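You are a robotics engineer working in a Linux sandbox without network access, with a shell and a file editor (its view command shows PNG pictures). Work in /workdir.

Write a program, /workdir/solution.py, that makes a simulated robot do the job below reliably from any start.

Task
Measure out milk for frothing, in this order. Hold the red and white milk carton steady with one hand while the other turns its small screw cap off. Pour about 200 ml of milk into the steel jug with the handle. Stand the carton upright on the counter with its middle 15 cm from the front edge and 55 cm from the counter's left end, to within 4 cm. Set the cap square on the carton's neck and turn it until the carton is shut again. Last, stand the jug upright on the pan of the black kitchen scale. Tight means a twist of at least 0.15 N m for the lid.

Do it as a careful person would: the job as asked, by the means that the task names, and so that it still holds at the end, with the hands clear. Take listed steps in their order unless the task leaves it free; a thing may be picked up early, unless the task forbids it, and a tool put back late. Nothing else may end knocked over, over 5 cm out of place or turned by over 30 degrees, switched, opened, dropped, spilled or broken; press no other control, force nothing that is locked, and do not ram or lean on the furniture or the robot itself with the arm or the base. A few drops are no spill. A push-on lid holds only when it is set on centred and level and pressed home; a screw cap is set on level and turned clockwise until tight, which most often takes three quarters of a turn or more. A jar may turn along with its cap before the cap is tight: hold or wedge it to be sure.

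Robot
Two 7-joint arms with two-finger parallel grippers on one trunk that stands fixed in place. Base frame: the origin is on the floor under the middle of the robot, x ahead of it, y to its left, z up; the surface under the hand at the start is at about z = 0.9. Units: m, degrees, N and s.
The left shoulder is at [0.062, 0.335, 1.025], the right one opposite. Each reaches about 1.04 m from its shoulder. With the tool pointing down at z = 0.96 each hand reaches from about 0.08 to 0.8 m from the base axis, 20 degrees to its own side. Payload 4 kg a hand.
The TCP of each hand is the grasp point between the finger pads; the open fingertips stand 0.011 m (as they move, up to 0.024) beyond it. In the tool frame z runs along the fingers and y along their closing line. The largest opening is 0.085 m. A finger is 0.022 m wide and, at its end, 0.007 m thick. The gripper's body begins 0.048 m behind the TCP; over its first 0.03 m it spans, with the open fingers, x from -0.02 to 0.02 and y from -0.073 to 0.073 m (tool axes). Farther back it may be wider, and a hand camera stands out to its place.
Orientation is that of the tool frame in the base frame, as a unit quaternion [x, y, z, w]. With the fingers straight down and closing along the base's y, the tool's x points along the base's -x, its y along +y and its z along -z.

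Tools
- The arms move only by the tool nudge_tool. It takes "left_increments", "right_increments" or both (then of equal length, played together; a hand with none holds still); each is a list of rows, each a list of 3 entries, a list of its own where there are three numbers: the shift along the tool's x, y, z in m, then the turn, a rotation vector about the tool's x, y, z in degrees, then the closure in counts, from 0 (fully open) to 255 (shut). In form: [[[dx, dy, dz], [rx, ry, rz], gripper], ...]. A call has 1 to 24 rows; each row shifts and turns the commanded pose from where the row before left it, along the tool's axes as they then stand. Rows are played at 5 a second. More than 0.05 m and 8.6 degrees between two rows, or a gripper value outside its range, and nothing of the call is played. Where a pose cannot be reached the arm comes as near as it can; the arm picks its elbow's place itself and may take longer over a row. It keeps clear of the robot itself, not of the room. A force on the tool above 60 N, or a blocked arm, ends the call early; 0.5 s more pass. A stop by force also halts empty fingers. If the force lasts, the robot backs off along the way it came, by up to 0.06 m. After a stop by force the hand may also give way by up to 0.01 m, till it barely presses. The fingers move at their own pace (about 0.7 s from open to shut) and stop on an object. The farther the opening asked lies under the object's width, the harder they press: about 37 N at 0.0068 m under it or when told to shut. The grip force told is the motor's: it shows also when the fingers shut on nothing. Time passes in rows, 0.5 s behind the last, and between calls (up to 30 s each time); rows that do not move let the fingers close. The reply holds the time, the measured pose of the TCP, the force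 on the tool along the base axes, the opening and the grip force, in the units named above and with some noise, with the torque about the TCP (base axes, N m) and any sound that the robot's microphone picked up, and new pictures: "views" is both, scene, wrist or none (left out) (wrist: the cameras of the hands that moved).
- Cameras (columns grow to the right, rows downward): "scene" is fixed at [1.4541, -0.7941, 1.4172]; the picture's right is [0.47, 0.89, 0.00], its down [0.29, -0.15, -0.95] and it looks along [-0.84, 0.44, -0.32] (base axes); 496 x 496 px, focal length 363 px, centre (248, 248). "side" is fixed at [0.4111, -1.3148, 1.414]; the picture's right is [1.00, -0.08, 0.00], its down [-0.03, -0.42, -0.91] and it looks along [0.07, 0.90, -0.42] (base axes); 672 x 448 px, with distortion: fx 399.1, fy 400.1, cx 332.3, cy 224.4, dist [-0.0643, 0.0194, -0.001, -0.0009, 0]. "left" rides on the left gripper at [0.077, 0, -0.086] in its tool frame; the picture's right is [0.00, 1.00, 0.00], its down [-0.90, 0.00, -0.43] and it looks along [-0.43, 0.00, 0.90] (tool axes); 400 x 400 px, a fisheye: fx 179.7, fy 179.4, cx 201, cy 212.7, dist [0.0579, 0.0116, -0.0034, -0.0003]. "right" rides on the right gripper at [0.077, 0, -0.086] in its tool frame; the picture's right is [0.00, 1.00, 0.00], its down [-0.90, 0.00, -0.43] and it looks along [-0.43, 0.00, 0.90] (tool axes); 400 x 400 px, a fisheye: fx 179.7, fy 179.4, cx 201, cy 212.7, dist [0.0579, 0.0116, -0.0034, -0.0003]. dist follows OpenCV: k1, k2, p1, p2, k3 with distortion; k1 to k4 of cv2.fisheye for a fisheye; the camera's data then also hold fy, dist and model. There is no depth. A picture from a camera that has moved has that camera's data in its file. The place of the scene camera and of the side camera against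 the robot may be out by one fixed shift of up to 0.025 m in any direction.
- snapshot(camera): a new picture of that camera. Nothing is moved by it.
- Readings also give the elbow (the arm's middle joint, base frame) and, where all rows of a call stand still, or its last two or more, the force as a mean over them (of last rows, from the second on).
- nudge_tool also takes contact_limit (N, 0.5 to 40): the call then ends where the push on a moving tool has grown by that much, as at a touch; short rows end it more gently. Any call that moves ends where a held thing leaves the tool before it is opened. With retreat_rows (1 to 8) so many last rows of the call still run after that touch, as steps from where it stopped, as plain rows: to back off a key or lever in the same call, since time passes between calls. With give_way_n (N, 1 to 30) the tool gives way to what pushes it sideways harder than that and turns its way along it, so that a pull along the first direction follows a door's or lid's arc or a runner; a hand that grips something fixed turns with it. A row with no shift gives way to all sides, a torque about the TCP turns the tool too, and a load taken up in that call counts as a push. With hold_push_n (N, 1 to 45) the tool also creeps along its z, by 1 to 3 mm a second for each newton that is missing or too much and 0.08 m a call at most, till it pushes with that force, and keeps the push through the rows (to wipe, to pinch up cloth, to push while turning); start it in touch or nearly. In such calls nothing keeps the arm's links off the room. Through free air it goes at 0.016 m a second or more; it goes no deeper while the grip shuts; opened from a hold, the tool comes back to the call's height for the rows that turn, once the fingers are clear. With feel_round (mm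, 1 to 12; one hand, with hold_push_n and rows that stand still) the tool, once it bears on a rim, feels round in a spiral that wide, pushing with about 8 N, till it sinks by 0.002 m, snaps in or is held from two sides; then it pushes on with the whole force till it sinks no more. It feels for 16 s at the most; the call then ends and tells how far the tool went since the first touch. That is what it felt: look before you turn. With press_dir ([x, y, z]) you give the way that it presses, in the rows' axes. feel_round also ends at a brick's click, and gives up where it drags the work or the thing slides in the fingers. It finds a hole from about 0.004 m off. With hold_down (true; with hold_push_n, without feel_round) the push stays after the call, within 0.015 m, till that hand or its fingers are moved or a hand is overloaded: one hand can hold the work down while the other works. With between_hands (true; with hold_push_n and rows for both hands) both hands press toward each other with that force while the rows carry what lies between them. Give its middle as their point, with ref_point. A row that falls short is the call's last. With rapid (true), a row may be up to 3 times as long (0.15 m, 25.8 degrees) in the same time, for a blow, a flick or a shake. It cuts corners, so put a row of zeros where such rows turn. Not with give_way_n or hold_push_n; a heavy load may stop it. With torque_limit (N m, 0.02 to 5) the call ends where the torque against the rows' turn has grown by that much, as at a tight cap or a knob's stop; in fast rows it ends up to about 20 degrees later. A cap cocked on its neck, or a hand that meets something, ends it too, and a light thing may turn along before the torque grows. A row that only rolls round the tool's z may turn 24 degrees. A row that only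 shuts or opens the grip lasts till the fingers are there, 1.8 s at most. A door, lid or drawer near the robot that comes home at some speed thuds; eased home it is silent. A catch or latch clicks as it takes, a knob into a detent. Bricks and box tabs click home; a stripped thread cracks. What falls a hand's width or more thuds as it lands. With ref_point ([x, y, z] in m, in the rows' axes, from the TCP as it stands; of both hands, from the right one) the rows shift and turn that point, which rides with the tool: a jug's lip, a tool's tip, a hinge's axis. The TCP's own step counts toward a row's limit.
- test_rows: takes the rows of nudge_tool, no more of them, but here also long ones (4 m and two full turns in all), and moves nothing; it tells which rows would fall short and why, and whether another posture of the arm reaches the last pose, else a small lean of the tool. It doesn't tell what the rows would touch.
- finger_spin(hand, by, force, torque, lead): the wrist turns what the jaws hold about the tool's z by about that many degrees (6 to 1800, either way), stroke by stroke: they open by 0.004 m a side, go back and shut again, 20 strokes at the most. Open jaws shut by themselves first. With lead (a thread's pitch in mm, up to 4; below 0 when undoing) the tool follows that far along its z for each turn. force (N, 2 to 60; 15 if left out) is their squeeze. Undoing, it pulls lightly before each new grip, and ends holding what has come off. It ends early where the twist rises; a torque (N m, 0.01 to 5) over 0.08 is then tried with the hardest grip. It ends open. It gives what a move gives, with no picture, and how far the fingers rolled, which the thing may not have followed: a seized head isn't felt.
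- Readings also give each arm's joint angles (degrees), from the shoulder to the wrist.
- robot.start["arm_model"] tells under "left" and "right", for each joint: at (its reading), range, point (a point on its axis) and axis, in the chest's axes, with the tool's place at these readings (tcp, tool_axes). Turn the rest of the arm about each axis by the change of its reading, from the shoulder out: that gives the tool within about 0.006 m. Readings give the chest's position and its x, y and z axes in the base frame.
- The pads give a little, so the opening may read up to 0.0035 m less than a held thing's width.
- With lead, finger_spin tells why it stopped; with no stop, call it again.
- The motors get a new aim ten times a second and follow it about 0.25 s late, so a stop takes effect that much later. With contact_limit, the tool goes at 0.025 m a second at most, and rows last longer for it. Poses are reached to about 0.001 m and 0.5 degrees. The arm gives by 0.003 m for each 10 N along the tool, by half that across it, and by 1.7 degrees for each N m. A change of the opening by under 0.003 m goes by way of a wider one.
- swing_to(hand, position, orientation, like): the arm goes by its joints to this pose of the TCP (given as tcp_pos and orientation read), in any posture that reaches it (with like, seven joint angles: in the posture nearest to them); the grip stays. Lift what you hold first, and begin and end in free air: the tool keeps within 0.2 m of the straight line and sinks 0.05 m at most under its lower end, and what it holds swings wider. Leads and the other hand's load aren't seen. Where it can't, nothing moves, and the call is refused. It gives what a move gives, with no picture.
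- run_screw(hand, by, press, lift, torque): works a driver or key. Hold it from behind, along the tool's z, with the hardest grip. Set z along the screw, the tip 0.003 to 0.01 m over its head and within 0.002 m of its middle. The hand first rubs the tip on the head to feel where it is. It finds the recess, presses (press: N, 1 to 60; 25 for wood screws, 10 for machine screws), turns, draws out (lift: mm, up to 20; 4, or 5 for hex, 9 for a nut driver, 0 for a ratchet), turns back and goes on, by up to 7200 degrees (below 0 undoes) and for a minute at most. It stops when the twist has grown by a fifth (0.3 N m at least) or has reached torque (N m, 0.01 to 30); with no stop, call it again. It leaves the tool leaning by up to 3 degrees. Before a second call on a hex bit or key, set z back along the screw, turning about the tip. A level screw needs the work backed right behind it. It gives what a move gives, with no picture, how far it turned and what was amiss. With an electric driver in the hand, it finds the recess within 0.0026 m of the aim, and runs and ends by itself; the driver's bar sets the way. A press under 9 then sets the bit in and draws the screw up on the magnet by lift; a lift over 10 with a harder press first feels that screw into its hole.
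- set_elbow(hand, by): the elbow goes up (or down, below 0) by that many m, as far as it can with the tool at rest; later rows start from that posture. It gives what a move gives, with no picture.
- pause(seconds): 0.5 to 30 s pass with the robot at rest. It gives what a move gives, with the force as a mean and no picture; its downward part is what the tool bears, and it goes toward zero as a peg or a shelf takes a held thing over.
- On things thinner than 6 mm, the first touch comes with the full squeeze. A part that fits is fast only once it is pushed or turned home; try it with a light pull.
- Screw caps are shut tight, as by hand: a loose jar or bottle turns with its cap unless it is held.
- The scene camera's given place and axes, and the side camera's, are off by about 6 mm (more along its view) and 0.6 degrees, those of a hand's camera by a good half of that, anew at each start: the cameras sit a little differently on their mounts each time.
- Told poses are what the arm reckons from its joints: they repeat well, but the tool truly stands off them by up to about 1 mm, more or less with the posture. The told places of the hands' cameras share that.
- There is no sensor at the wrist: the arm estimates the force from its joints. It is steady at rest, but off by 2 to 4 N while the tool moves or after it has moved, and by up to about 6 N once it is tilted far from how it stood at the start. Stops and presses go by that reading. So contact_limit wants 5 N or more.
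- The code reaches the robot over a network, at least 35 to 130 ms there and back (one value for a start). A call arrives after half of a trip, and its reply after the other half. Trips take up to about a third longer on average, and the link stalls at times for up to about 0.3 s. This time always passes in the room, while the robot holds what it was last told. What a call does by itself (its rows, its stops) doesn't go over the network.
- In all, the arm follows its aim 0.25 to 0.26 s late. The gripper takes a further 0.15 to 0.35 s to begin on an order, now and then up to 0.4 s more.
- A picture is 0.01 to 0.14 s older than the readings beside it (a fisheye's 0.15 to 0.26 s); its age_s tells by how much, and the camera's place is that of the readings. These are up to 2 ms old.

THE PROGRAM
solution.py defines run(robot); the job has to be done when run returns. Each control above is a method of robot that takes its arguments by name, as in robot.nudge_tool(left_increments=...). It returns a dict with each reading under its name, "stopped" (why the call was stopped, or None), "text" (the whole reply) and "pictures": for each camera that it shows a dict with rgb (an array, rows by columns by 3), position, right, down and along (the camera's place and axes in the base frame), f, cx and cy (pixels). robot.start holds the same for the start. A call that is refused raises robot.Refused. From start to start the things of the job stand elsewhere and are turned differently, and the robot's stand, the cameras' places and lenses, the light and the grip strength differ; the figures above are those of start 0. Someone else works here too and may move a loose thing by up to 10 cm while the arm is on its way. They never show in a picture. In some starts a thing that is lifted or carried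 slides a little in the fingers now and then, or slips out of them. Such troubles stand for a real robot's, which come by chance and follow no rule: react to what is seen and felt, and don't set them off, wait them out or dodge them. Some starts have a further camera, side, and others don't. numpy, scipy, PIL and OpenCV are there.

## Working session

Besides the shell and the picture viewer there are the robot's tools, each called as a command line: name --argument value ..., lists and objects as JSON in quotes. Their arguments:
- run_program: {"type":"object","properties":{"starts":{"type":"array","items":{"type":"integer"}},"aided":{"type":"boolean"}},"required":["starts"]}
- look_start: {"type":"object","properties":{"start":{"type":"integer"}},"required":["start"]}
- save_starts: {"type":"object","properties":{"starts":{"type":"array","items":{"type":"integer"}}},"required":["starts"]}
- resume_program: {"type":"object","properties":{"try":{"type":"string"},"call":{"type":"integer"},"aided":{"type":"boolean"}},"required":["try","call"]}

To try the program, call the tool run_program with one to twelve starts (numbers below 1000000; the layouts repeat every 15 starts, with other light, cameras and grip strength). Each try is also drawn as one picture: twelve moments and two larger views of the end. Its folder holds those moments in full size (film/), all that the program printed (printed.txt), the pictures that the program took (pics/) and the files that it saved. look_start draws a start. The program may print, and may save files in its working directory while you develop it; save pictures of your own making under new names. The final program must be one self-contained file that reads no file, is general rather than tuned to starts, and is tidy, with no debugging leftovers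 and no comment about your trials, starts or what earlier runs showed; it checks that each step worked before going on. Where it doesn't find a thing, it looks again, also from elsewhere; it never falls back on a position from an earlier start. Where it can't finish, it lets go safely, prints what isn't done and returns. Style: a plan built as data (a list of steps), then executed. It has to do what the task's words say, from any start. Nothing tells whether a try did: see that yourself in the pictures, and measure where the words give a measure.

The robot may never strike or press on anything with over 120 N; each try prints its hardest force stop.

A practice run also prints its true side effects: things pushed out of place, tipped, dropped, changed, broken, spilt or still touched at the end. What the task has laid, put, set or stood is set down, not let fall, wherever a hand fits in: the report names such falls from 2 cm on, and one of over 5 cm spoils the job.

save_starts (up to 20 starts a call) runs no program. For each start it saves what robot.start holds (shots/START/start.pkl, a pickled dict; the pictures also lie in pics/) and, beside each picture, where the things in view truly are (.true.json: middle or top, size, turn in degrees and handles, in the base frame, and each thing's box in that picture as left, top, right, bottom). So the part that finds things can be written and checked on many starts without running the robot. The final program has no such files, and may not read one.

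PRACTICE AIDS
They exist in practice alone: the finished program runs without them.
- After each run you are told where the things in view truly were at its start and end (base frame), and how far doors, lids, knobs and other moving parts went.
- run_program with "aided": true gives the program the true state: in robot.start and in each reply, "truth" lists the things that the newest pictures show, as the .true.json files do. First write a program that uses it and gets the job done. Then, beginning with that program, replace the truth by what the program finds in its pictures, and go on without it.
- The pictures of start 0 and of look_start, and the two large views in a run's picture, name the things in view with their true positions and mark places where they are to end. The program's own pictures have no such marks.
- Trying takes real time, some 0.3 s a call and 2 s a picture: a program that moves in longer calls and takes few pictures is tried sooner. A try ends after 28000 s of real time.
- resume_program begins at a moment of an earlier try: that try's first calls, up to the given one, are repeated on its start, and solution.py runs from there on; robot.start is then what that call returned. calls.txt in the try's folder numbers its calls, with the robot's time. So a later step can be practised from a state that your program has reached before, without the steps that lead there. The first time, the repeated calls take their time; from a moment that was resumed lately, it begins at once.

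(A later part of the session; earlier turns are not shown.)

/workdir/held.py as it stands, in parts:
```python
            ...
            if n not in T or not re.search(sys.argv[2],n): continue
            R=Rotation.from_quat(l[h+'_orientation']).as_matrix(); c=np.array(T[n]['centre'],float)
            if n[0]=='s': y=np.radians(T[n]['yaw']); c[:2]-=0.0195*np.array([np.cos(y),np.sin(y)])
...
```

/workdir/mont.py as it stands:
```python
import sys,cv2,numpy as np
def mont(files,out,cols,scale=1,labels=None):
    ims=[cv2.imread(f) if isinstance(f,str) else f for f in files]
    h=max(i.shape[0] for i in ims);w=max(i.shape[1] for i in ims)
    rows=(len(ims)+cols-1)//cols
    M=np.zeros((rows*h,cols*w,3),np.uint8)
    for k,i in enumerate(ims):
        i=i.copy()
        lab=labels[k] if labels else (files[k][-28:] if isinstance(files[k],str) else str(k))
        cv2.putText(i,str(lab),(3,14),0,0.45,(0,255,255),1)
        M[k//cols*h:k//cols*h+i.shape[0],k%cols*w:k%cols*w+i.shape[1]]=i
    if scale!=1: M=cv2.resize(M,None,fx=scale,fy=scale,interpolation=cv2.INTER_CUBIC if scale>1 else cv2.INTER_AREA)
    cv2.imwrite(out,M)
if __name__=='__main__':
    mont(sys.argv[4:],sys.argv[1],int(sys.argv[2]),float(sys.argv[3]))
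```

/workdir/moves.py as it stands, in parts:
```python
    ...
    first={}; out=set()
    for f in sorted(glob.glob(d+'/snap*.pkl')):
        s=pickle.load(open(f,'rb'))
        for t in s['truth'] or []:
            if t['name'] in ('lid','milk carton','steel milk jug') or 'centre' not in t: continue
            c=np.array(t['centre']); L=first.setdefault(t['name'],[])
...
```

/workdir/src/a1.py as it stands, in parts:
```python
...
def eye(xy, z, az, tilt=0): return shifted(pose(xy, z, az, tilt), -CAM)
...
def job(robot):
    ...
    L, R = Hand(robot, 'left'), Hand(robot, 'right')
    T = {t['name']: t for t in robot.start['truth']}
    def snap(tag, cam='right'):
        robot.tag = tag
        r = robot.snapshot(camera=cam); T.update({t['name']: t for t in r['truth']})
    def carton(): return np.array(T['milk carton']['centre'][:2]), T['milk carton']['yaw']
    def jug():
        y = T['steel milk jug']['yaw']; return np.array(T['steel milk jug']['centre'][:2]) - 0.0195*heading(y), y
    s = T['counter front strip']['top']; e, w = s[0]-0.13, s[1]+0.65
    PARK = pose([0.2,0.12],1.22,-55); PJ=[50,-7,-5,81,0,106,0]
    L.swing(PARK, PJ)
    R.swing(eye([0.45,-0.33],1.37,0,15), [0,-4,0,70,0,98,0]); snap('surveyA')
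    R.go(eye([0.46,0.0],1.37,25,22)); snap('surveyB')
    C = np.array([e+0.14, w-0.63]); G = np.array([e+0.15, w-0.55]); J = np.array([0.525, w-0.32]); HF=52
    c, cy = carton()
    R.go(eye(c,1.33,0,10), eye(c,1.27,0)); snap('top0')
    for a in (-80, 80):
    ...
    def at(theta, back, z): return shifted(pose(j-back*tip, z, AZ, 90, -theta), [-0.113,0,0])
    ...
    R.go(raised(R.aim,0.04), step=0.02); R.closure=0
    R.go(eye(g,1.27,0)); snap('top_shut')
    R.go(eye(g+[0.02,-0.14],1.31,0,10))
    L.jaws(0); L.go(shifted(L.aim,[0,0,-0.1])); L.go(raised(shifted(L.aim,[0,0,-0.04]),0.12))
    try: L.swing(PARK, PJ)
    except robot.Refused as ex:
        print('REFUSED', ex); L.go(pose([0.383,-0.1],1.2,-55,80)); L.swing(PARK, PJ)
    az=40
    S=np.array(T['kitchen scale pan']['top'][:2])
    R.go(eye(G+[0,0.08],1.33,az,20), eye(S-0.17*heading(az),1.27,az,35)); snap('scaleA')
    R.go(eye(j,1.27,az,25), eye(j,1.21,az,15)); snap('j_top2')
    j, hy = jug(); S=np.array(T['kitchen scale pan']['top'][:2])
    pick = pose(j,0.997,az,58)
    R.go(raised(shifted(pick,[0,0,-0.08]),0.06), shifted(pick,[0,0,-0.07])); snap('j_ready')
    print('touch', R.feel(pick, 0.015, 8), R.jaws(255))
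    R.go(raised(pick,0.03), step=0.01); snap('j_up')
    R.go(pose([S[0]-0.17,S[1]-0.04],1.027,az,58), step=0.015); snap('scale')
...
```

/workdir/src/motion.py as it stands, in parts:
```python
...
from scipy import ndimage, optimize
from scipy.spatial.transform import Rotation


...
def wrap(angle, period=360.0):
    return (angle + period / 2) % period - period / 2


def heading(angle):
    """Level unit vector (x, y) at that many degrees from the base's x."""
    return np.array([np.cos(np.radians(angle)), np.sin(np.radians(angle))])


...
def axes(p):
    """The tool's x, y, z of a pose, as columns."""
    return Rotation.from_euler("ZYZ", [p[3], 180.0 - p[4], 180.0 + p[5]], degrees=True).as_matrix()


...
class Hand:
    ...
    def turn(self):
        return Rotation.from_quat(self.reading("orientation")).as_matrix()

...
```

View /workdir/v/a.png

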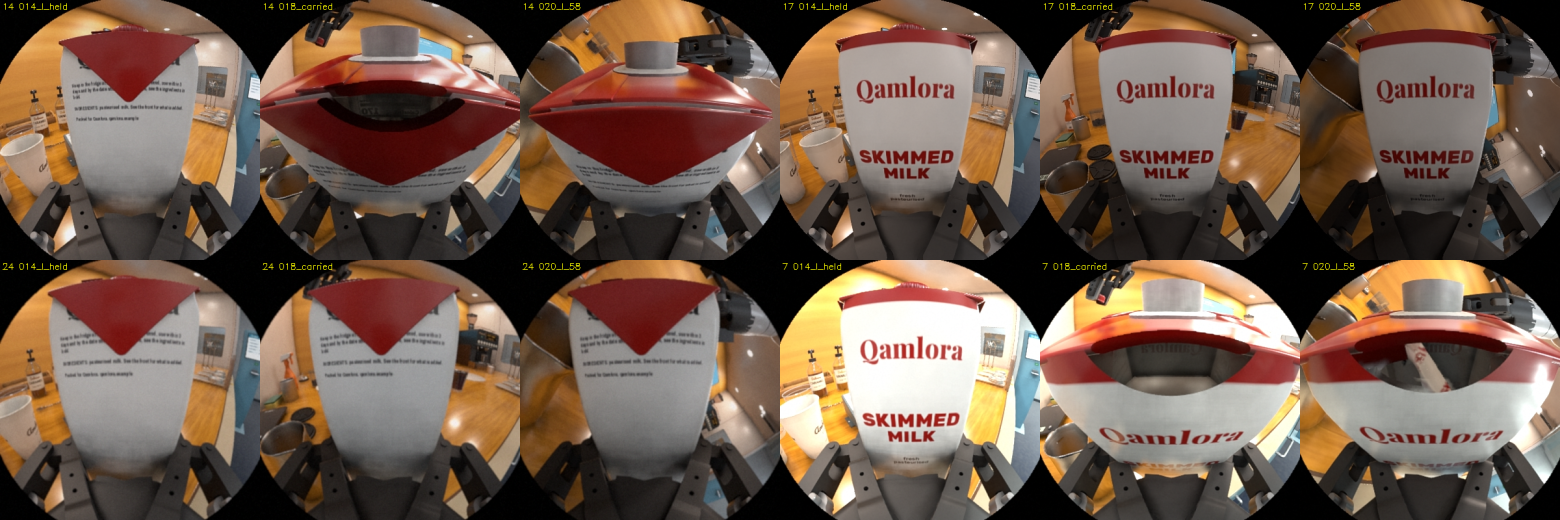

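```bash
cd /workdir && cat > src/head.py <<'E'
"""Measure out milk for frothing: uncap the carton, pour into the jug, shut it, weigh the jug."""
from collections import namedtuple

import cv2
import numpy as np
from scipy import ndimage, optimize
from scipy.spatial.transform import Rotation

COUNTER = 0.9                                   # height of the work surface
CAMERA = np.array([0.077, 0.0, -0.086])         # a hand's camera in its tool frame
CARTON_WIDTH, CARTON_TOP, NECK_TOP = 0.069, 1.12, 1.133
CAP_RADIUS, CAP_HEIGHT, CAP_TOP = 0.0135, 0.011, 1.136
JUG_HEIGHT, JUG_MOUTH, JUG_WIDTH = 0.11, 0.0347, 0.074
PAN = 0.918                                     # height of the scale's pan


E
cat > src/vision.py <<'E'


class View:
    """A picture of a hand's fisheye camera, read by places in the room."""

    def __init__(self, picture, shift=(0.0, 0.0, 0.0)):
        self.picture = picture
        self.image = np.asarray(picture["rgb"], np.float32)
        self.position = np.array(picture["position"]) + shift
        self.axes = np.array([picture["right"], picture["down"], picture["along"]])

    def pixels(self, points):
        """Columns and rows of points, counted from the picture's centre."""
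        x, y, z = np.moveaxis((points - self.position) @ self.axes.T, -1, 0)
        radius = np.hypot(x, y) + 1e-9
        angle = np.arctan2(radius, z)
        scale = angle * np.polyval([*self.picture["dist"][::-1], 1.0], angle ** 2) / radius
        return self.picture["f"] * x * scale, self.picture["fy"] * y * scale

    def colours(self, points):
        column, row = self.pixels(points)
        where = np.stack([column + self.picture["cx"], row + self.picture["cy"]], -1).astype(np.float32)
        found = cv2.remap(self.image, where.reshape(-1, where.shape[-2], 2), None, cv2.INTER_LINEAR)
        return found.reshape(points.shape)

    def shows(self, points):
        """Which points lie inside the picture and are not behind the open fingers."""
        column, row = self.pixels(points)
        return (np.hypot(column, row) < 195) & ((row < 20) | ((row < 70) & (np.abs(column) < 50)))


def level_grid(low, high, z, cell):
    """Points of a level rectangle, indexed by x, then y."""
    xs, ys = np.arange(low[0], high[0], cell), np.arange(low[1], high[1], cell)
    return np.stack(np.meshgrid(xs, ys, [z], indexing="ij"), -1)[:, :, 0]


def redness(rgb):
    red, green, blue = np.moveaxis(rgb, -1, 0)
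    return np.clip((red - 2 * green + blue) / (red + green + blue + 40) / 0.3 - 0.1, 0, 1)


def woodiness(rgb):
    red, _, blue = np.moveaxis(rgb, -1, 0)
    return np.clip((red - blue) / (red + blue + 20) / 0.5, 0, 1)


def brightness(rgb):
    return np.log(rgb.mean(-1) + 10)


def greyness(rgb):
    """High on dull steel and black plastic, low on wood and on anything pale."""
    return 1 - 0.6 * woodiness(rgb) - 0.6 * np.clip(rgb[..., 0] / 200, 0, 1)


def turned(points, yaw):
    return points @ Rotation.from_euler("z", yaw, degrees=True).as_matrix().T


def outline(corners, spacing=0.003):
    """Points along a line that runs anticlockwise round a thing, and their outward normals."""
    corners = np.array(corners, float)
    length = np.r_[0, np.cumsum(np.linalg.norm(np.diff(corners, axis=0), axis=1))]
    marks = np.linspace(0, length[-1], round(length[-1] / spacing) + 1)
    ends = np.stack([np.interp(marks, length, c) for c in corners.T], -1)
    normals = np.cross(np.diff(ends, axis=0), [0, 0, 1])
    return np.stack([(ends[1:] + ends[:-1]) / 2, normals / np.linalg.norm(normals, axis=1)[:, None]])


def ring(radius, first=0, last=360):
    return [(*radius * heading(a), 0) for a in np.linspace(first, last, 40)]


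def box(length, width):
    return [(x * length / 2, y * width / 2, 0) for x, y in ((1, 1), (-1, 1), (-1, -1), (1, -1), (1, 1))]


Look = namedtuple("Look", "edge feature period")    # outline, what is high inside it, symmetry
Seen = namedtuple("Seen", "xy yaw size quality")

CARTON_LOOK = Look(outline(box(0.066, 0.066)), redness, 90)
CAP_LOOK = Look(outline(ring(CAP_RADIUS), 0.002), redness, 10)
SCALE_LOOK = Look(outline(box(0.22, 0.16), 0.008), greyness, 180)
JUG_LOOK = Look(np.concatenate([
    outline(ring(JUG_MOUTH, 20, 138) + [(-0.045, 0.005, 0), (-0.045, -0.005, 0)] + ring(JUG_MOUTH, 222, 340)),
    outline([(0.041, -0.008, -0.012), (0.06, -0.008, -0.012), (0.078, -0.008, -0.025)]),
    outline([(0.078, 0.008, -0.025), (0.06, 0.008, -0.012), (0.041, 0.008, -0.012)])], 1), greyness, 360)


def contrast(view, look, place, yaw, size, reach):
    """Along an outline, how much more the inside looks like the thing than the outside."""
    points, normals = turned(look.edge, yaw)
    sides = place + size * points + np.array([-reach, reach])[:, None, None] * normals
    inside, outside = look.feature(view.colours(sides))
    return inside - outside


def maximise(score, start, steps):
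    """The values near a start at which a score is highest."""
    steps, count = np.array(steps), len(steps)
    simplex = np.vstack([np.zeros(count), np.eye(count)])
    best = optimize.minimize(lambda u: -score(*(start + u * steps)), np.zeros(count), method="Nelder-Mead",
                             options=dict(initial_simplex=simplex, xatol=0.02, fatol=1e-4))
    return start + best.x * steps


def search(view, look, z, low, high, cell=0.002):
    """The best match of a thing's outline at height z whose middle lies in a rectangle."""
    pad = int(np.linalg.norm(look.edge[0], axis=1).max() / cell) + 4
    grid = level_grid(np.array(low) - pad * cell, np.array(high) + pad * cell, z, cell)
    shown = view.shows(grid)
    feature = ndimage.gaussian_filter(look.feature(view.colours(grid)), 1.0)
    slopes = [slope * shown for slope in np.gradient(feature)]
    best = (-np.inf,)
    for yaw in range(0, look.period, 10):
        points, normals = turned(look.edge, yaw)
        cells, match = tuple(np.round(points[:, :2] / cell + pad).astype(int).T), 0
        for slope, part in zip(slopes, normals.T):
            kernel = np.zeros((2 * pad + 1, 2 * pad + 1), np.float32)
            np.add.at(kernel, cells, -part)
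            match = match + cv2.matchTemplate(slope, kernel, cv2.TM_CCORR)
        i, j = np.unravel_index(match.argmax(), match.shape)
        best = max(best, (match[i, j], *grid[i + pad, j + pad, :2], yaw))
    return refine(view, look, z, best[1:3], best[3])


def refine(view, look, z, xy, yaw):
    """Fit an outline closely. The quality is the share of it that lies on a clear edge."""
    pixel = np.linalg.norm(view.position - [*xy, z]) / view.picture["f"]
    fit = np.array([*xy, yaw, 1.0])
    for reach in (2.5 * pixel, 1.2 * pixel):
        fit = maximise(lambda x, y, a, size: np.mean([
            contrast(view, look, [x, y, z], a, size, r) for r in (reach / 2, reach)]) - 3 * (size - 1) ** 2,
            fit, [reach, reach, 3.0, 0.02])
    x, y, yaw, size = fit
    quality = np.mean(contrast(view, look, [x, y, z], yaw, size, 2.5 * pixel) > 0.15)
    return Seen(fit[:2], wrap(yaw, look.period), size, quality)
E
cat > vt.py <<'E'
import sys,glob,pickle,re,time
src=open('src/head.py').read()+open('src/motion.py').read().split('Rotation\n',1)[1]+open('src/vision.py').read()
exec(src)
def snaps(runs,pat):
    for d in sorted(glob.glob(runs)):
        for f in sorted(glob.glob(d+'/snap*.pkl')):
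            tag=f.split('snap_')[1][4:-4]
            if re.fullmatch(pat,tag):
                s=pickle.load(open(f,'rb')); s['T']={t['name']:t for t in s['truth'] or []}; s['run']=d; s['tag']=tag; s['name']=d.split('/')[1].replace('_start','/')+' '+f.split('snap_')[1][:-4]
                s['R']=Rotation.from_quat(s['last'][s['cam']+'_orientation']).as_matrix()
                yield s
def jug(s):
    t=s['T']['steel milk jug']; return np.array(t['centre'][:2])-0.0195*heading(t['yaw']), t['yaw'], t['centre'][2]+0.055
def ew(s):
    t=s['T']['counter front strip']['top']; return t[0]-0.13,t[1]+0.65
E
cat > t8.py <<'E'
from vt import *
cal={}
for d in sorted(glob.glob('runs/01[012]*')):
    S=list(snaps(d,'top-?[08]+')); A=[];b=[];out=''
    for s in S:
        t=s['T']['milk carton']; c=np.array(t['centre'][:2]); v=View(s['pic']); t0=time.time()
        f=search(v,CARTON_LOOK,CARTON_TOP,c-0.04,c+0.04); dt=time.time()-t0
        A.append(np.c_[np.eye(2),-s['R'][:2,:2]]); b.append(f.xy); out+=f" [{wrap(f.yaw-t['yaw'],90):.1f} {f.size:.3f} {f.quality:.2f}]"
    x,res,_,_=np.linalg.lstsq(np.vstack(A),np.concatenate(b),rcond=None)
    cal[d]=x[2:]
    print(d[5:],np.round((x[:2]-c)*1000,1),np.round(x[2:]*1000,1),round(np.sqrt(res[0])*1000,2),out,round(dt,2))
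pickle.dump(cal,open('v/cal.pkl','wb'))
E
python3 t8.py
```

```text
010_start0 [0.6 0.2] [1.3 0.7] 0.76  [0.3 1.002 1.00] [0.4 1.008 1.00] [0.1 1.002 1.00] 0.05
010_start13 [-0.5 -0.8] [-0.3 -2.5] 1.16  [-0.6 1.019 1.00] [-0.6 1.012 0.94] [-0.5 1.021 1.00] 0.05
010_start5 [ 0.2 -0.1] [ 2.1 -0.9] 0.64  [-0.3 1.023 1.00] [0.3 1.014 1.00] [-0.2 1.019 1.00] 0.05
011_start1 [-0.   0.3] [-1.5  0.1] 0.6  [-0.3 0.998 1.00] [-0.5 0.999 1.00] [-0.8 1.000 1.00] 0.05
011_start13 [-0.6 -0.7] [ 0.4 -2.4] 0.9  [-0.5 1.014 1.00] [-0.4 1.005 0.98] [-0.5 1.021 1.00] 0.05
011_start2 [-0.8 -0.6] [-1.4  3.4] 0.2  [-0.6 1.035 1.00] [-0.8 1.033 1.00] [-0.3 1.040 1.00] 0.05
011_start3 [0.4 1.5] [-4.6 -0.1] 0.82  [1.0 1.037 1.00] [0.7 1.027 0.99] [0.7 1.040 1.00] 0.06
011_start4 [0.5 0.1] [-2.   0.8] 0.41  [-0.5 1.050 0.93] [-0.5 1.047 0.93] [-0.5 1.049 0.98] 0.07
011_start5 [ 0.1 -0.2] [ 1.8 -0.8] 0.61  [-0.4 1.014 1.00] [-0.1 1.025 1.00] [0.1 1.022 1.00] 0.05
012_start10 [-1.   1.4] [-4.9 -1.1] 0.68  [-0.7 1.079 1.00] [-0.3 1.012 0.51] [-0.7 1.080 1.00] 0.07
012_start11 [-0.5  1.2] [-3.8  1.6] 1.33  [0.0 1.048 0.98] [0.1 1.058 0.95] [0.3 1.059 0.99] 0.08
012_start12 [ 0.7 -1.3] [ 0.7 -1.8] 0.25  [-1.0 1.031 1.00] [-0.6 1.029 1.00] [-0.5 1.033 1.00] 0.05
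012_start14 [-0.1 -0.4] [-2.3 -1.1] 1.06  [0.6 1.015 0.93] [0.7 1.043 1.00] [0.7 1.033 1.00] 0.05
012_start15 [0.8 0.4] [ 1.  -0.5] 0.26  [0.5 1.009 1.00] [0.8 1.009 1.00] [0.6 1.009 1.00] 0.05
012_start17 [ 0.5 -0.5] [2.3 0.1] 0.2  [-0.7 0.995 1.00] [-0.8 0.993 1.00] [-0.8 0.993 1.00] 0.05
012_start24 [ 2.1 -0.5] [-3.9  2.6] 0.27  [0.4 1.061 1.00] [0.5 1.051 0.99] [0.3 1.054 1.00] 0.06
012_start6 [-0.4 -0.4] [-0.4 -3.3] 0.27  [-0.3 1.014 1.00] [0.0 1.021 1.00] [0.1 1.017 1.00] 0.06
012_start7 [0.4 0.5] [-3.8 -4.5] 0.36  [-0.3 1.042 0.97] [-0.4 1.035 0.89] [-0.3 1.039 0.98] 0.05
012_start8 [ 1.2 -0.2] [ 0.4 -1.9] 1.02  [0.7 0.949 1.00] [0.6 0.948 1.00] [0.7 0.948 1.00] 0.06
```

```bash
cd /workdir && python3 - <<'E'
s=open('src/vision.py').read()
s=s.replace("box(0.066, 0.066)","box(0.0677, 0.0677)").replace("for reach in (2.5 * pixel, 1.2 * pixel):","for reach in (4 * pixel, 2.4 * pixel, 1.2 * pixel):").replace("- 3 * (size - 1) ** 2","- 2 * (size - 1) ** 2")
s+='''

def camera_error(sights):
    """How far the camera sits off its told place, in tool axes, from fits of the carton's top
    seen from straight above at several azimuths. Also gives how badly the fits disagree."""
    rows = np.vstack([np.c_[np.eye(2), -turn[:2, :2]] for turn, _, _ in sights])
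    places = np.concatenate([seen.xy for _, _, seen in sights])
    solved = np.linalg.lstsq(rows, places, rcond=None)[0]
    nearer = np.median([height * (1 - 1 / seen.size) for _, height, seen in sights])
    return np.r_[solved[2:], nearer], np.abs(rows @ solved - places).max()


def strongest_step(view, feature, grid):
    """Where along a grid's first index a feature rises most, and by how much."""
    shown = view.shows(grid)
    values = np.ma.array(feature(view.colours(grid)), mask=~shown)
    rise = np.ma.median(values[4:] - values[:-4], axis=1).filled(0) * (shown[4:] & shown[:-4]).any(1)
    index = ndimage.gaussian_filter1d(rise, 1.0).argmax()
    return grid[index + 2, 0], rise[index]
'''
open('src/vision.py','w').write(s)
E
cat > t8.py <<'E'
from vt import *
cal={}
for d in sorted(glob.glob('runs/01[012]*')):
    S=list(snaps(d,'top-?[08]+')); sights=[];out=''
    for s in S:
        t=s['T']['milk carton']; c=np.array(t['centre'][:2]); v=View(s['pic'])
        f=search(v,CARTON_LOOK,CARTON_TOP,c-0.04,c+0.04); sights.append((s['R'],v.position[2]-CARTON_TOP,f))
    cal[d],res=camera_error(sights)
    def V(s): return View(s['pic'],s['R']@cal[d])
    out=f"{d[5:]:12} {np.round(cal[d]*1000,1)} {res*1000:.1f} C"
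    for s in snaps(d,'top0|top_staged|top_open|top_goal|top_shut'):
        t=s['T'].get('milk carton')
        if not t or t['tilt']>3: continue
        c=np.array(t['centre'][:2]); f=search(V(s),CARTON_LOOK,CARTON_TOP,c-0.04,c+0.04); e=(f.xy-c)*1000; out+=f" ({e[0]:.1f},{e[1]:.1f} {f.quality:.2f})"
    out+=' J'
    for s in snaps(d,'j_top2?'):
        j,y,z=jug(s); f=search(V(s),JUG_LOOK,1.01,j-0.1,j+0.1); e=(f.xy-j)*1000; out+=f" ({e[0]:.1f},{e[1]:.1f} {wrap(f.yaw-y):.0f} s{f.size:.2f} {f.quality:.2f})"
    print(out)
pickle.dump(cal,open('v/cal.pkl','wb'))
E
python3 t8.py
```

```text
010_start0   [ 1.3  0.7 -3.4] 0.5 C (1.1,0.4 1.00) (-0.8,1.2 1.00) (1.0,-0.7 0.78) (1.4,-0.9 0.78) (0.9,-1.0 0.79) J (-1.6,-1.0 -0 s1.00 1.00) (-4.2,1.1 1 s1.00 0.98) (-0.1,1.4 0 s0.99 0.99)
010_start13  [-0.3 -2.5 -1.2] 0.8 C (-0.5,-0.1 1.00) J
010_start5   [ 2.  -1.  -0.9] 0.5 C (-0.1,0.3 1.00) J
011_start1   [-1.5  0.  -3.9] 0.5 C (0.1,0.8 1.00) (0.5,0.9 1.00) (-0.5,0.9 1.00) (0.2,2.1 1.00) (-0.1,0.9 1.00) J (-1.7,3.0 0 s1.01 0.98) (-0.4,2.6 -0 s0.99 1.00) (-0.5,2.8 -1 s1.02 0.98)
011_start13  [ 0.8 -2.4 -1. ] 0.4 C (-1.1,-1.2 0.98) (0.1,-1.3 1.00) (-0.3,-0.0 1.00) (0.1,-0.6 1.00) (-0.2,-0.5 1.00) J (2.5,-1.1 0 s0.97 0.81) (2.5,-0.0 0 s0.98 1.00) (0.8,2.0 -0 s1.01 0.98)
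011_start2   [-1.3  3.4  1.5] 0.1 C (-0.8,-0.8 1.00) (-1.3,-0.8 1.00) (-1.7,0.0 1.00) (-1.2,-1.3 1.00) (-0.4,-0.0 1.00) J (-0.2,1.0 0 s0.98 0.97) (1.4,0.1 -0 s0.98 1.00) (1.0,-0.0 0 s0.98 0.99)
011_start3   [-4.5  0.1  2.9] 0.5 C (-0.0,2.0 1.00) (-0.7,2.9 1.00) (2.0,-0.6 0.79) (0.1,1.5 0.92) (-1.4,1.3 0.92) J (0.0,1.5 0 s0.99 0.94) (1.4,1.8 1 s0.98 1.00) (0.2,3.3 -0 s1.01 0.98)
011_start4   [-2.   0.8  3.4] 0.3 C (0.2,0.2 0.99) (0.7,-0.5 0.91) (1.0,-1.1 0.82) (0.4,-1.0 0.79) (0.4,-0.7 0.79) J (0.3,1.9 -0 s0.99 0.88) (-0.7,1.3 -1 s0.99 0.99) (-0.8,1.2 -1 s1.02 0.97)
011_start5   [ 1.4 -1.2 -1.4] 0.5 C (-0.7,0.2 1.00) (-0.7,0.1 1.00) (-1.2,0.2 1.00) (-0.5,0.6 1.00) (-1.1,1.1 1.00) J (-2.4,-0.1 0 s0.98 1.00) (1.6,1.5 0 s0.98 1.00) (1.8,2.0 0 s0.99 0.98)
012_start10  [-5.5  0.5  7.9] 0.3 C (-0.0,0.7 1.00) (-0.4,1.8 1.00) (-1.0,0.6 1.00) (-1.0,1.1 1.00) (-0.4,1.3 1.00) J (-1.0,-2.4 0 s0.99 0.85) (0.1,0.8 1 s0.98 0.99) (-0.5,2.0 -0 s0.99 1.00) (-0.7,2.0 -0 s0.99 1.00)
012_start11  [-3.7  1.6  4.6] 0.8 C (-1.4,0.5 0.99) (2.1,1.5 0.88) (-1.0,0.1 1.00) J (-1.0,2.0 -0 s0.99 0.92) (0.7,0.2 1 s0.98 1.00)
012_start12  [ 0.7 -1.8  0.8] 0.2 C (0.8,-1.0 1.00) (0.8,-0.3 1.00) (0.4,-1.2 1.00) (0.6,-1.3 1.00) (0.4,-1.5 1.00) J (0.8,2.7 -1 s1.00 0.98) (2.9,1.5 -0 s0.98 0.99) (2.5,1.7 -0 s0.98 1.00)
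012_start14  [-1.8 -0.7  1.2] 0.6 C (-0.6,0.7 0.98) (-0.9,1.0 1.00) (1.0,-1.0 0.78) (1.4,-0.7 0.81) (1.2,-1.5 0.80) J (-2.2,1.6 1 s1.00 0.99) (1.0,1.6 -0 s0.98 1.00) (2.5,1.8 -0 s0.99 1.00)
012_start15  [ 1.  -0.5 -2.4] 0.1 C (0.9,0.5 1.00) (-1.0,1.8 1.00) (0.9,-0.9 0.79) (1.7,-0.0 0.79) (1.5,-0.4 0.79) J (-1.1,0.7 0 s0.98 1.00) (-2.0,1.6 -0 s1.00 0.97) (1.5,1.2 0 s0.99 1.00) (1.4,1.9 0 s0.98 1.00)
012_start17  [ 2.3  0.1 -5. ] 0.1 C (0.4,-0.7 1.00) (-0.3,-1.3 1.00) (-0.6,0.2 1.00) (-0.3,0.1 1.00) (0.7,0.1 1.00) J (1.2,1.4 0 s0.97 0.92) (2.0,1.5 1 s0.98 1.00) (1.5,1.9 0 s0.98 1.00)
012_start24  [-3.9  2.6  4.1] 0.2 C (2.0,-0.7 1.00) (1.2,-2.0 0.98) (1.4,-1.6 0.79) (1.6,-1.7 0.81) (0.5,-0.8 0.79) J (1.9,-0.5 0 s1.00 0.88) (2.8,1.0 1 s1.00 1.00) (2.7,2.0 1 s0.99 0.99)
012_start6   [-0.4 -3.4 -1.3] 0.3 C (-0.3,-0.1 1.00) (-0.8,-0.1 1.00) (0.4,-1.6 0.78) J (-1.5,-0.6 0 s0.99 0.89) (1.4,-0.6 -0 s0.97 0.98)
012_start7   [-3.8 -4.5  2. ] 0.2 C (0.2,0.8 0.98) (0.6,1.2 1.00) (-1.3,0.3 1.00) J (0.0,-2.0 0 s1.01 0.99) (0.0,0.8 1 s1.00 0.98) (0.4,0.7 0 s0.99 0.99)
012_start8   [  0.4  -1.8 -12.3] 0.6 C (0.9,0.3 1.00) (1.1,-0.5 1.00) (0.5,-0.6 1.00) (-0.4,-0.1 1.00) (-0.2,-1.2 1.00) J (3.1,-0.1 0 s0.99 1.00) (1.6,0.7 0 s0.99 1.00) (1.6,0.8 0 s0.99 1.00)
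```

```bash
cd /workdir && cat > t9.py <<'E'
from vt import *
from mont import mont
cal=pickle.load(open('v/cal.pkl','rb')); ims=[];labs=[]
for s in snaps(sys.argv[1],sys.argv[2]):
    t=s['T']['milk carton']; c=np.array(t['centre'][:2]); v=View(s['pic'],s['R']@cal[s['run']])
    g=level_grid(c-0.055,c+0.055,CARTON_TOP,0.0004); im=v.colours(g)[::-1,::-1,::-1].astype(np.uint8).copy()
    f=search(v,CARTON_LOOK,CARTON_TOP,c-0.04,c+0.04)
    for p in turned(CARTON_LOOK.edge,f.yaw)[0]*f.size+[*f.xy,0]:
        cv2.circle(im,(int((c[1]+0.055-p[1])/0.0004),int((c[0]+0.055-p[0])/0.0004)),1,(0,255,0))
    ims.append(im); labs.append(s['name'])
mont(ims,'v/a.png',5,1,labs)
E
python3 t9.py 'runs/01[12]_start*[34]' 'top_goal|top_shut|top0'
```

```text
(no output)
```

View /workdir/v/a.png

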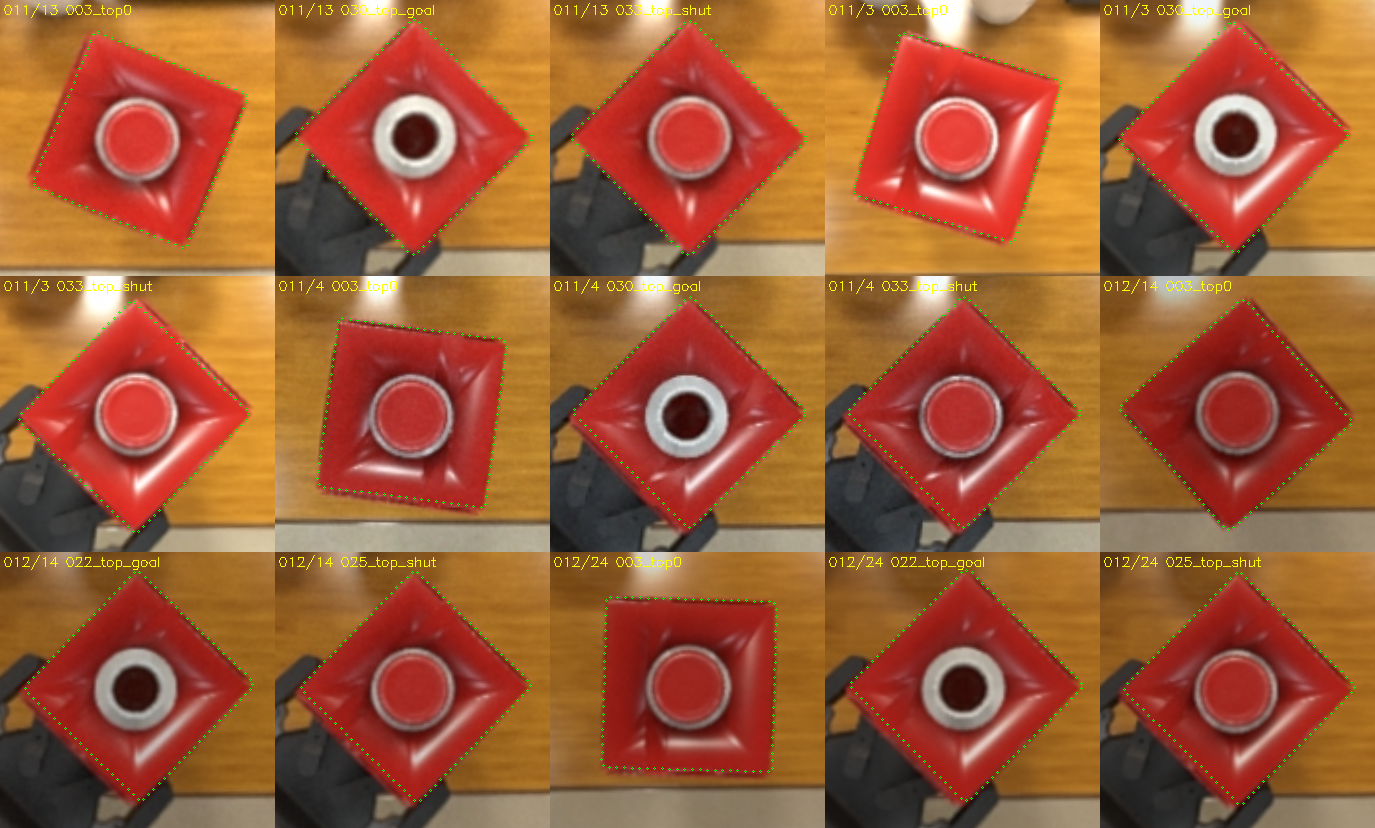

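```bash
cd /workdir && python3 - <<'E'
s=open('src/vision.py').read()
s=s.replace("Look(outline(box(0.0677, 0.0677)), redness, 90)","Look(outline(box(0.0655, 0.0705)), redness, 180)\nCOLLAR_LOOK = Look(outline(ring(0.0167), 0.002), lambda rgb: 1 - redness(rgb), 10)")
open('src/vision.py','w').write(s)
E
cat > t8.py <<'E'
from vt import *
cal={}; allsz=[]
for d in sorted(glob.glob('runs/01[012]*')):
    S=list(snaps(d,'top-?[08]+')); sights=[];out=''
    for s in S:
        t=s['T']['milk carton']; c=np.array(t['centre'][:2]); v=View(s['pic'])
        f=search(v,CARTON_LOOK,CARTON_TOP,c-0.04,c+0.04); sights.append((s['R'],v.position[2]-CARTON_TOP,f))
    cal[d],res=camera_error(sights)
    def V(s): return View(s['pic'],s['R']@cal[d])
    out=f"{d[5:]:12} {np.round(cal[d]*1000,1)} {res*1000:.1f} C"
    for s in snaps(d,'top0|top_staged|top_open|top_goal'):
        t=s['T'].get('milk carton')
        if not t or t['tilt']>3: continue
        c=np.array(t['centre'][:2]); f=search(V(s),CARTON_LOOK,CARTON_TOP,c-0.04,c+0.04); e=(f.xy-c)*1000
        g=search(V(s),COLLAR_LOOK,1.124,f.xy-0.004,f.xy+0.004,0.001); k=(g.xy-f.xy)*1000
        out+=f" ({e[0]:.1f},{e[1]:.1f} {wrap(f.yaw-t['yaw'],180):.0f} {f.quality:.2f}|{k[0]:.1f},{k[1]:.1f} {g.size:.2f} {g.quality:.1f})"
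    print(out)
print(np.mean(list(cal.values()),0), np.std(list(cal.values()),0))
pickle.dump(cal,open('v/cal.pkl','wb'))
E
python3 t8.py
cat > t10.py <<'E'
from vt import *
cal=pickle.load(open('v/cal.pkl','rb'))
for d in sorted(glob.glob('runs/01[012]*')):
    A,B=list(snaps(d,'survey.')); e,w=ew(A); a,b=View(A['pic']),View(B['pic'])
    p,r=strongest_step(a,brightness,level_grid([0.25,-0.55],[0.6,-0.1],COUNTER,0.003)); E=p[0]
    g=level_grid([E+0.06,0.05],[E+0.26,0.55],COUNTER,0.003).swapaxes(0,1)
    q,r2=strongest_step(b,lambda c:-woodiness(c),g); W=q[1]
    out=f"{d[5:]:12} e {1000*(E-e):.0f} {r:.2f} w {1000*(W-w):.0f} {r2:.2f}"
    t=A['T']['milk carton']; c=np.array(t['centre'][:2]); t0=time.time()
    f=search(a,CARTON_LOOK,CARTON_TOP,[E+0.03,W-0.9],[E+0.33,W-0.2],0.003); out+=f" C {np.round((f.xy-c)*1000)} {f.quality:.2f} {f.size:.2f}"
    j,y,z=jug(B)
    for v in (b,a):
        f=search(v,JUG_LOOK,1.01,[E+0.03,W-0.6],[E+0.28,W-0.04],0.003); out+=f" J {np.round((f.xy-j)*1000)} {wrap(f.yaw-y):.0f} {f.quality:.2f} {f.size:.2f}"
    S=np.array(B['T']['kitchen scale pan']['top'][:2])
    for s in [B]+list(snaps(d,'scaleA')):
        f=search(View(s['pic'],s['R']@cal[d]),SCALE_LOOK,PAN,[E+0.15,W-0.45],[E+0.6,W-0.05],0.004); out+=f" S {np.round((f.xy-S)*1000)} {wrap(f.yaw,180):.0f} {f.quality:.2f} {f.size:.2f}"
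    print(out,round(time.time()-t0,1))
E
python3 t10.py
```

```text
010_start0   [ 1.3  1.1 -0.9] 0.1 C (0.0,0.4 -90 1.00|0.2,-0.4 0.99 1.0) (-0.1,0.2 90 1.00|-0.2,-0.2 0.99 1.0) (-0.8,0.4 90 1.00|0.4,-0.5 0.99 1.0) (-0.5,0.4 -89 1.00|0.4,-0.7 0.99 1.0)
010_start13  [ 0.2 -2.4 -1.5] 0.4 C (0.1,-0.1 90 1.00|0.1,-0.1 1.00 1.0)
010_start5   [ 2.1 -1.  -1.8] 0.4 C (-0.5,0.8 -90 1.00|0.1,-0.3 0.99 1.0)
011_start1   [-1.5  0.2 -3.4] 0.4 C (0.3,0.9 -90 1.00|-0.0,-0.3 1.02 1.0) (0.6,1.0 90 1.00|0.1,-0.2 1.02 1.0) (1.4,2.6 -1 0.75|-1.4,-2.3 1.01 1.0) (-1.7,0.2 0 0.75|2.4,1.2 1.01 1.0)
011_start13  [ 0.8 -2.3 -1.6] 0.3 C (-0.5,-0.1 90 1.00|-0.0,-0.1 1.00 1.0) (0.3,-1.4 -90 1.00|-0.0,0.0 1.01 1.0) (0.6,-0.2 -89 1.00|-0.2,-0.3 1.00 1.0) (1.5,0.6 -90 0.79|-0.9,-1.7 1.00 1.0)
011_start2   [-1.2  3.3  0.2] 0.2 C (-0.7,-0.8 -90 1.00|0.1,-0.1 1.01 1.0) (-0.3,0.1 -89 1.00|-0.0,-0.2 1.01 1.0) (-0.3,-1.3 90 0.82|-0.9,0.9 1.00 1.0) (0.8,0.6 -1 0.76|-1.4,-2.1 1.00 1.0)
011_start3   [-4.4  0.6  4. ] 0.8 C (-0.3,1.6 -90 1.00|-0.1,0.0 0.99 1.0) (0.1,1.6 -90 1.00|0.2,0.0 0.98 1.0) (0.6,0.5 90 1.00|0.4,-0.5 0.98 1.0) (0.6,0.6 90 1.00|0.5,-0.5 0.97 1.0)
011_start4   [-1.9  0.7  6.1] 0.4 C (-0.9,0.3 89 1.00|-0.0,-0.1 0.98 1.0) (-0.3,0.3 -90 1.00|-0.1,-0.0 0.98 1.0) (-0.5,0.5 89 1.00|0.2,-0.6 0.97 1.0) (-1.2,0.7 89 1.00|0.2,-0.5 0.97 1.0)
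011_start5   [ 1.9 -0.8 -1.3] 0.4 C (-0.6,0.3 -90 1.00|0.0,-0.3 0.97 1.0) (-0.6,-0.2 -90 1.00|0.2,-0.1 0.97 1.0) (0.7,1.1 -89 0.78|-1.1,-1.5 0.97 1.0) (1.4,1.7 -89 0.75|-1.2,-1.7 0.97 1.0)
012_start10  [-5.2  1.1  1.3] 0.2 C (-0.0,-0.1 90 1.00|-0.2,-0.0 1.06 1.0) (-1.0,2.3 90 1.00|0.0,-0.3 1.07 0.8) (1.2,-1.7 -90 0.75|-1.4,1.2 1.05 1.0) (1.5,2.3 -0 0.76|-1.7,-2.2 1.05 1.0)
012_start11  [-3.8  1.6  5. ] 0.8 C (-2.2,-0.4 -90 1.00|0.3,-0.0 0.98 1.0) (0.4,2.8 90 0.90|-0.2,-2.8 0.99 0.7) (0.4,-1.3 90 0.76|-1.2,1.0 0.98 1.0)
012_start12  [ 0.8 -1.7  1. ] 0.0 C (0.7,-1.2 90 1.00|-0.0,0.1 0.99 1.0) (0.5,-0.6 90 1.00|0.1,0.3 0.98 1.0) (1.9,-0.3 -90 0.81|-1.0,-1.3 0.97 1.0) (2.0,-1.6 90 0.98|-0.9,-0.1 0.98 1.0)
012_start14  [-2.  -1.1  1.4] 0.3 C (-0.1,0.2 -90 1.00|0.3,-0.0 0.99 1.0) (-0.3,0.7 90 1.00|0.1,-0.0 0.99 1.0) (-0.8,1.0 -90 1.00|0.5,-0.4 0.99 1.0) (-0.5,1.2 -89 1.00|0.6,-0.3 0.98 1.0)
012_start15  [ 1.  -0.6  0.5] 0.2 C (-0.2,0.9 -90 1.00|0.0,-0.1 0.99 1.0) (-0.3,1.3 90 1.00|-0.1,-0.0 0.99 1.0) (-0.8,0.8 -89 1.00|0.5,-0.3 0.98 1.0) (0.1,1.7 -90 1.00|0.2,-0.5 0.97 1.0)
012_start17  [ 2.3  0.1 -6.3] 0.2 C (0.6,-0.7 -90 1.00|-0.0,0.0 1.00 1.0) (0.4,-0.5 -90 1.00|0.2,-0.0 1.00 1.0) (1.1,1.7 -89 0.76|-1.2,-1.8 0.99 1.0) (1.3,1.6 -89 0.74|-1.2,-1.9 0.99 1.0)
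012_start24  [-3.9  2.6  6.8] 0.2 C (-0.3,-0.7 -90 0.96|1.2,0.0 0.99 1.0) (0.2,-1.1 90 1.00|0.2,-0.1 0.98 1.0) (-0.2,0.1 90 1.00|0.3,-0.5 0.97 1.0) (-0.1,0.0 -89 1.00|0.5,-0.6 0.97 1.0)
012_start6   [-0.3 -3.4 -3.6] 0.3 C (-0.8,-0.2 -90 1.00|0.4,0.2 0.98 1.0) (-0.8,0.2 90 1.00|0.1,0.0 0.98 1.0) (-1.3,-0.0 -89 1.00|0.5,-0.3 0.98 1.0)
012_start7   [-3.8 -4.5  3.9] 0.3 C (-1.1,0.2 90 1.00|0.2,-0.0 0.99 1.0) (-0.3,0.5 90 1.00|0.1,-0.1 0.98 1.0) (0.1,1.7 -90 0.74|-1.1,-1.7 0.98 1.0)
012_start8   [-0.1 -3.5 -1.7] 3.3 C (-0.6,1.8 -89 1.00|0.0,0.0 0.93 1.0) (-0.5,0.4 90 1.00|0.1,0.1 0.93 1.0) (1.2,2.4 -89 0.79|-1.0,-1.6 0.93 1.0) (0.6,3.2 -90 0.74|-1.2,-1.8 0.92 1.0)
[-0.00093926 -0.00052452  0.00041551] [0.00231924 0.00205204 0.00338543]
010_start0   e -1 1.23 w 0 0.58 C [-2.  1.] 1.00 1.00 J [ 111. -168.] 160 0.82 0.99 J [ 109. -243.] 168 0.84 0.98 S [-22.  -3.] 0 0.73 0.98 0.3
010_start13  e 3 1.47 w -2 0.67 C [-1. -1.] 1.00 0.99 J [ 5. -3.] 1 0.76 0.98 J [ 199. -147.] 41 0.84 1.00 S [-19.   2.] 0 1.00 1.01 0.3
010_start5   e 2 1.28 w -2 0.74 C [-2. -2.] 0.99 1.01 J [-1.  1.] -3 0.89 0.99 J [-3. -2.] 2 0.96 0.97 S [-15.   1.] 0 1.00 1.02 0.3
011_start1   e 5 1.24 w 1 0.61 C [2. 2.] 1.00 0.97 J [-0.  4.] 2 0.97 1.00 J [ 107. -207.] -89 0.82 0.98 S [-20.   0.] -0 1.00 1.00 S [-18.   0.] -0 1.00 1.00 0.4
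011_start13  e 3 1.47 w 1 0.66 C [-0. -1.] 1.00 0.99 J [ 6. -2.] 1 0.77 0.99 J [ 200. -147.] 40 0.82 1.00 S [-13.   5.] 0 1.00 1.02 S [-17.   1.] 0 0.98 1.01 0.3
011_start2   e 2 1.30 w 5 0.63 C [1. 4.] 1.00 0.98 J [0. 6.] -5 0.73 0.99 J [208.  -5.] -90 0.82 0.99 S [-18.  -0.] 0 1.00 1.01 S [-18.   0.] 0 0.99 1.01 0.3
011_start3   e 5 1.47 w 10 0.69 C [5. 4.] 0.90 0.98 J [3. 5.] 1 0.99 1.02 J [ 163. -138.] 64 0.82 1.01 S [-17.   7.] 0 1.00 1.01 S [-19.   2.] 0 0.98 1.01 0.3
011_start4   e 3 1.41 w 1 0.72 C [-2.  1.] 0.91 1.00 J [-0.  3.] 1 0.99 1.01 J [ 167. -117.] -63 0.84 1.01 S [-19.  -1.] -0 1.00 1.01 S [-17.  -0.] -0 0.98 1.01 0.4
011_start5   e 2 1.31 w 1 0.74 C [-1.  1.] 0.98 0.97 J [-1.  2.] 2 0.86 0.99 J [-3. -2.] 1 0.93 0.97 S [-15.   4.] 1 1.00 1.02 S [-16.   0.] 0 0.98 1.01 0.3
012_start10  e 2 1.25 w 10 0.64 C [5. 3.] 1.00 1.03 J [0. 3.] 3 0.70 1.02 J [ 194. -169.] 115 0.85 1.01 S [-17.   3.] 0 1.00 1.02 S [-21.  -3.] 0 0.76 1.00 0.3
012_start11  e 5 1.29 w 11 0.66 C [5. 9.] 0.85 1.04 J [3. 7.] -1 0.86 1.00 J [178. -49.] -105 0.77 0.98 S [-13.   7.] 0 1.00 1.03 0.3
012_start12  e 3 1.36 w -4 0.67 C [-5. -4.] 0.89 0.95 J [0. 1.] -1 0.89 1.00 J [ 106. -151.] -72 0.90 0.98 S [-17.  -2.] 0 1.00 1.01 S [-15.  -1.] -0 0.99 1.01 0.3
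012_start14  e 3 1.51 w 4 0.66 C [1. 1.] 0.90 1.02 J [-0.  4.] 2 0.93 1.00 J [ 122. -116.] -128 0.82 0.99 S [-19.   5.] 1 1.00 1.01 S [-18.   0.] 0 0.98 1.01 0.3
012_start15  e 5 1.38 w 0 0.57 C [-0. -0.] 1.00 1.00 J [ 115. -168.] 161 0.81 1.01 J [ 111. -245.] 167 0.79 0.99 S [-18.  -1.] 1 0.73 0.99 S [-17.  -1.] 1 0.73 0.99 0.3
012_start17  e 5 1.31 w -4 0.65 C [-2. -1.] 1.00 0.96 J [3. 4.] -3 0.73 0.98 J [204. -12.] -80 0.82 0.98 S [-17.   0.] 0 1.00 1.01 S [-16.   0.] 0 0.98 1.01 0.3
012_start24  e 5 1.38 w 12 0.61 C [4. 6.] 1.00 1.02 J [192.  69.] 44 0.80 1.02 J [192.  -2.] 49 0.79 1.00 S [-19.  -1.] 1 0.72 0.98 S [-17.  -2.] 1 0.73 0.98 0.3
012_start6   e 3 1.46 w -8 0.57 C [-3. -5.] 0.80 0.98 J [ 0. -5.] 1 1.00 0.98 J [ 129. -185.] -172 0.84 0.99 S [-19.  -3.] -0 1.00 1.00 0.3
012_start7   e 3 1.38 w -1 0.66 C [ 3. -6.] 0.96 1.04 J [ 6. -4.] -1 0.89 1.00 J [ 131. -110.] 61 0.89 0.99 S [-20.  -6.] 0 0.89 0.98 S [-20.  -5.] 0 0.75 0.98 0.4
012_start8   e 8 1.42 w -9 0.58 C [-0. -5.] 0.98 0.97 J [ 5. -4.] -2 0.94 0.96 J [ 120. -215.] -9 0.88 0.96 S [-21.  -3.] 0 1.00 0.98 S [-17.   0.] 0 0.98 0.99 0.3
```

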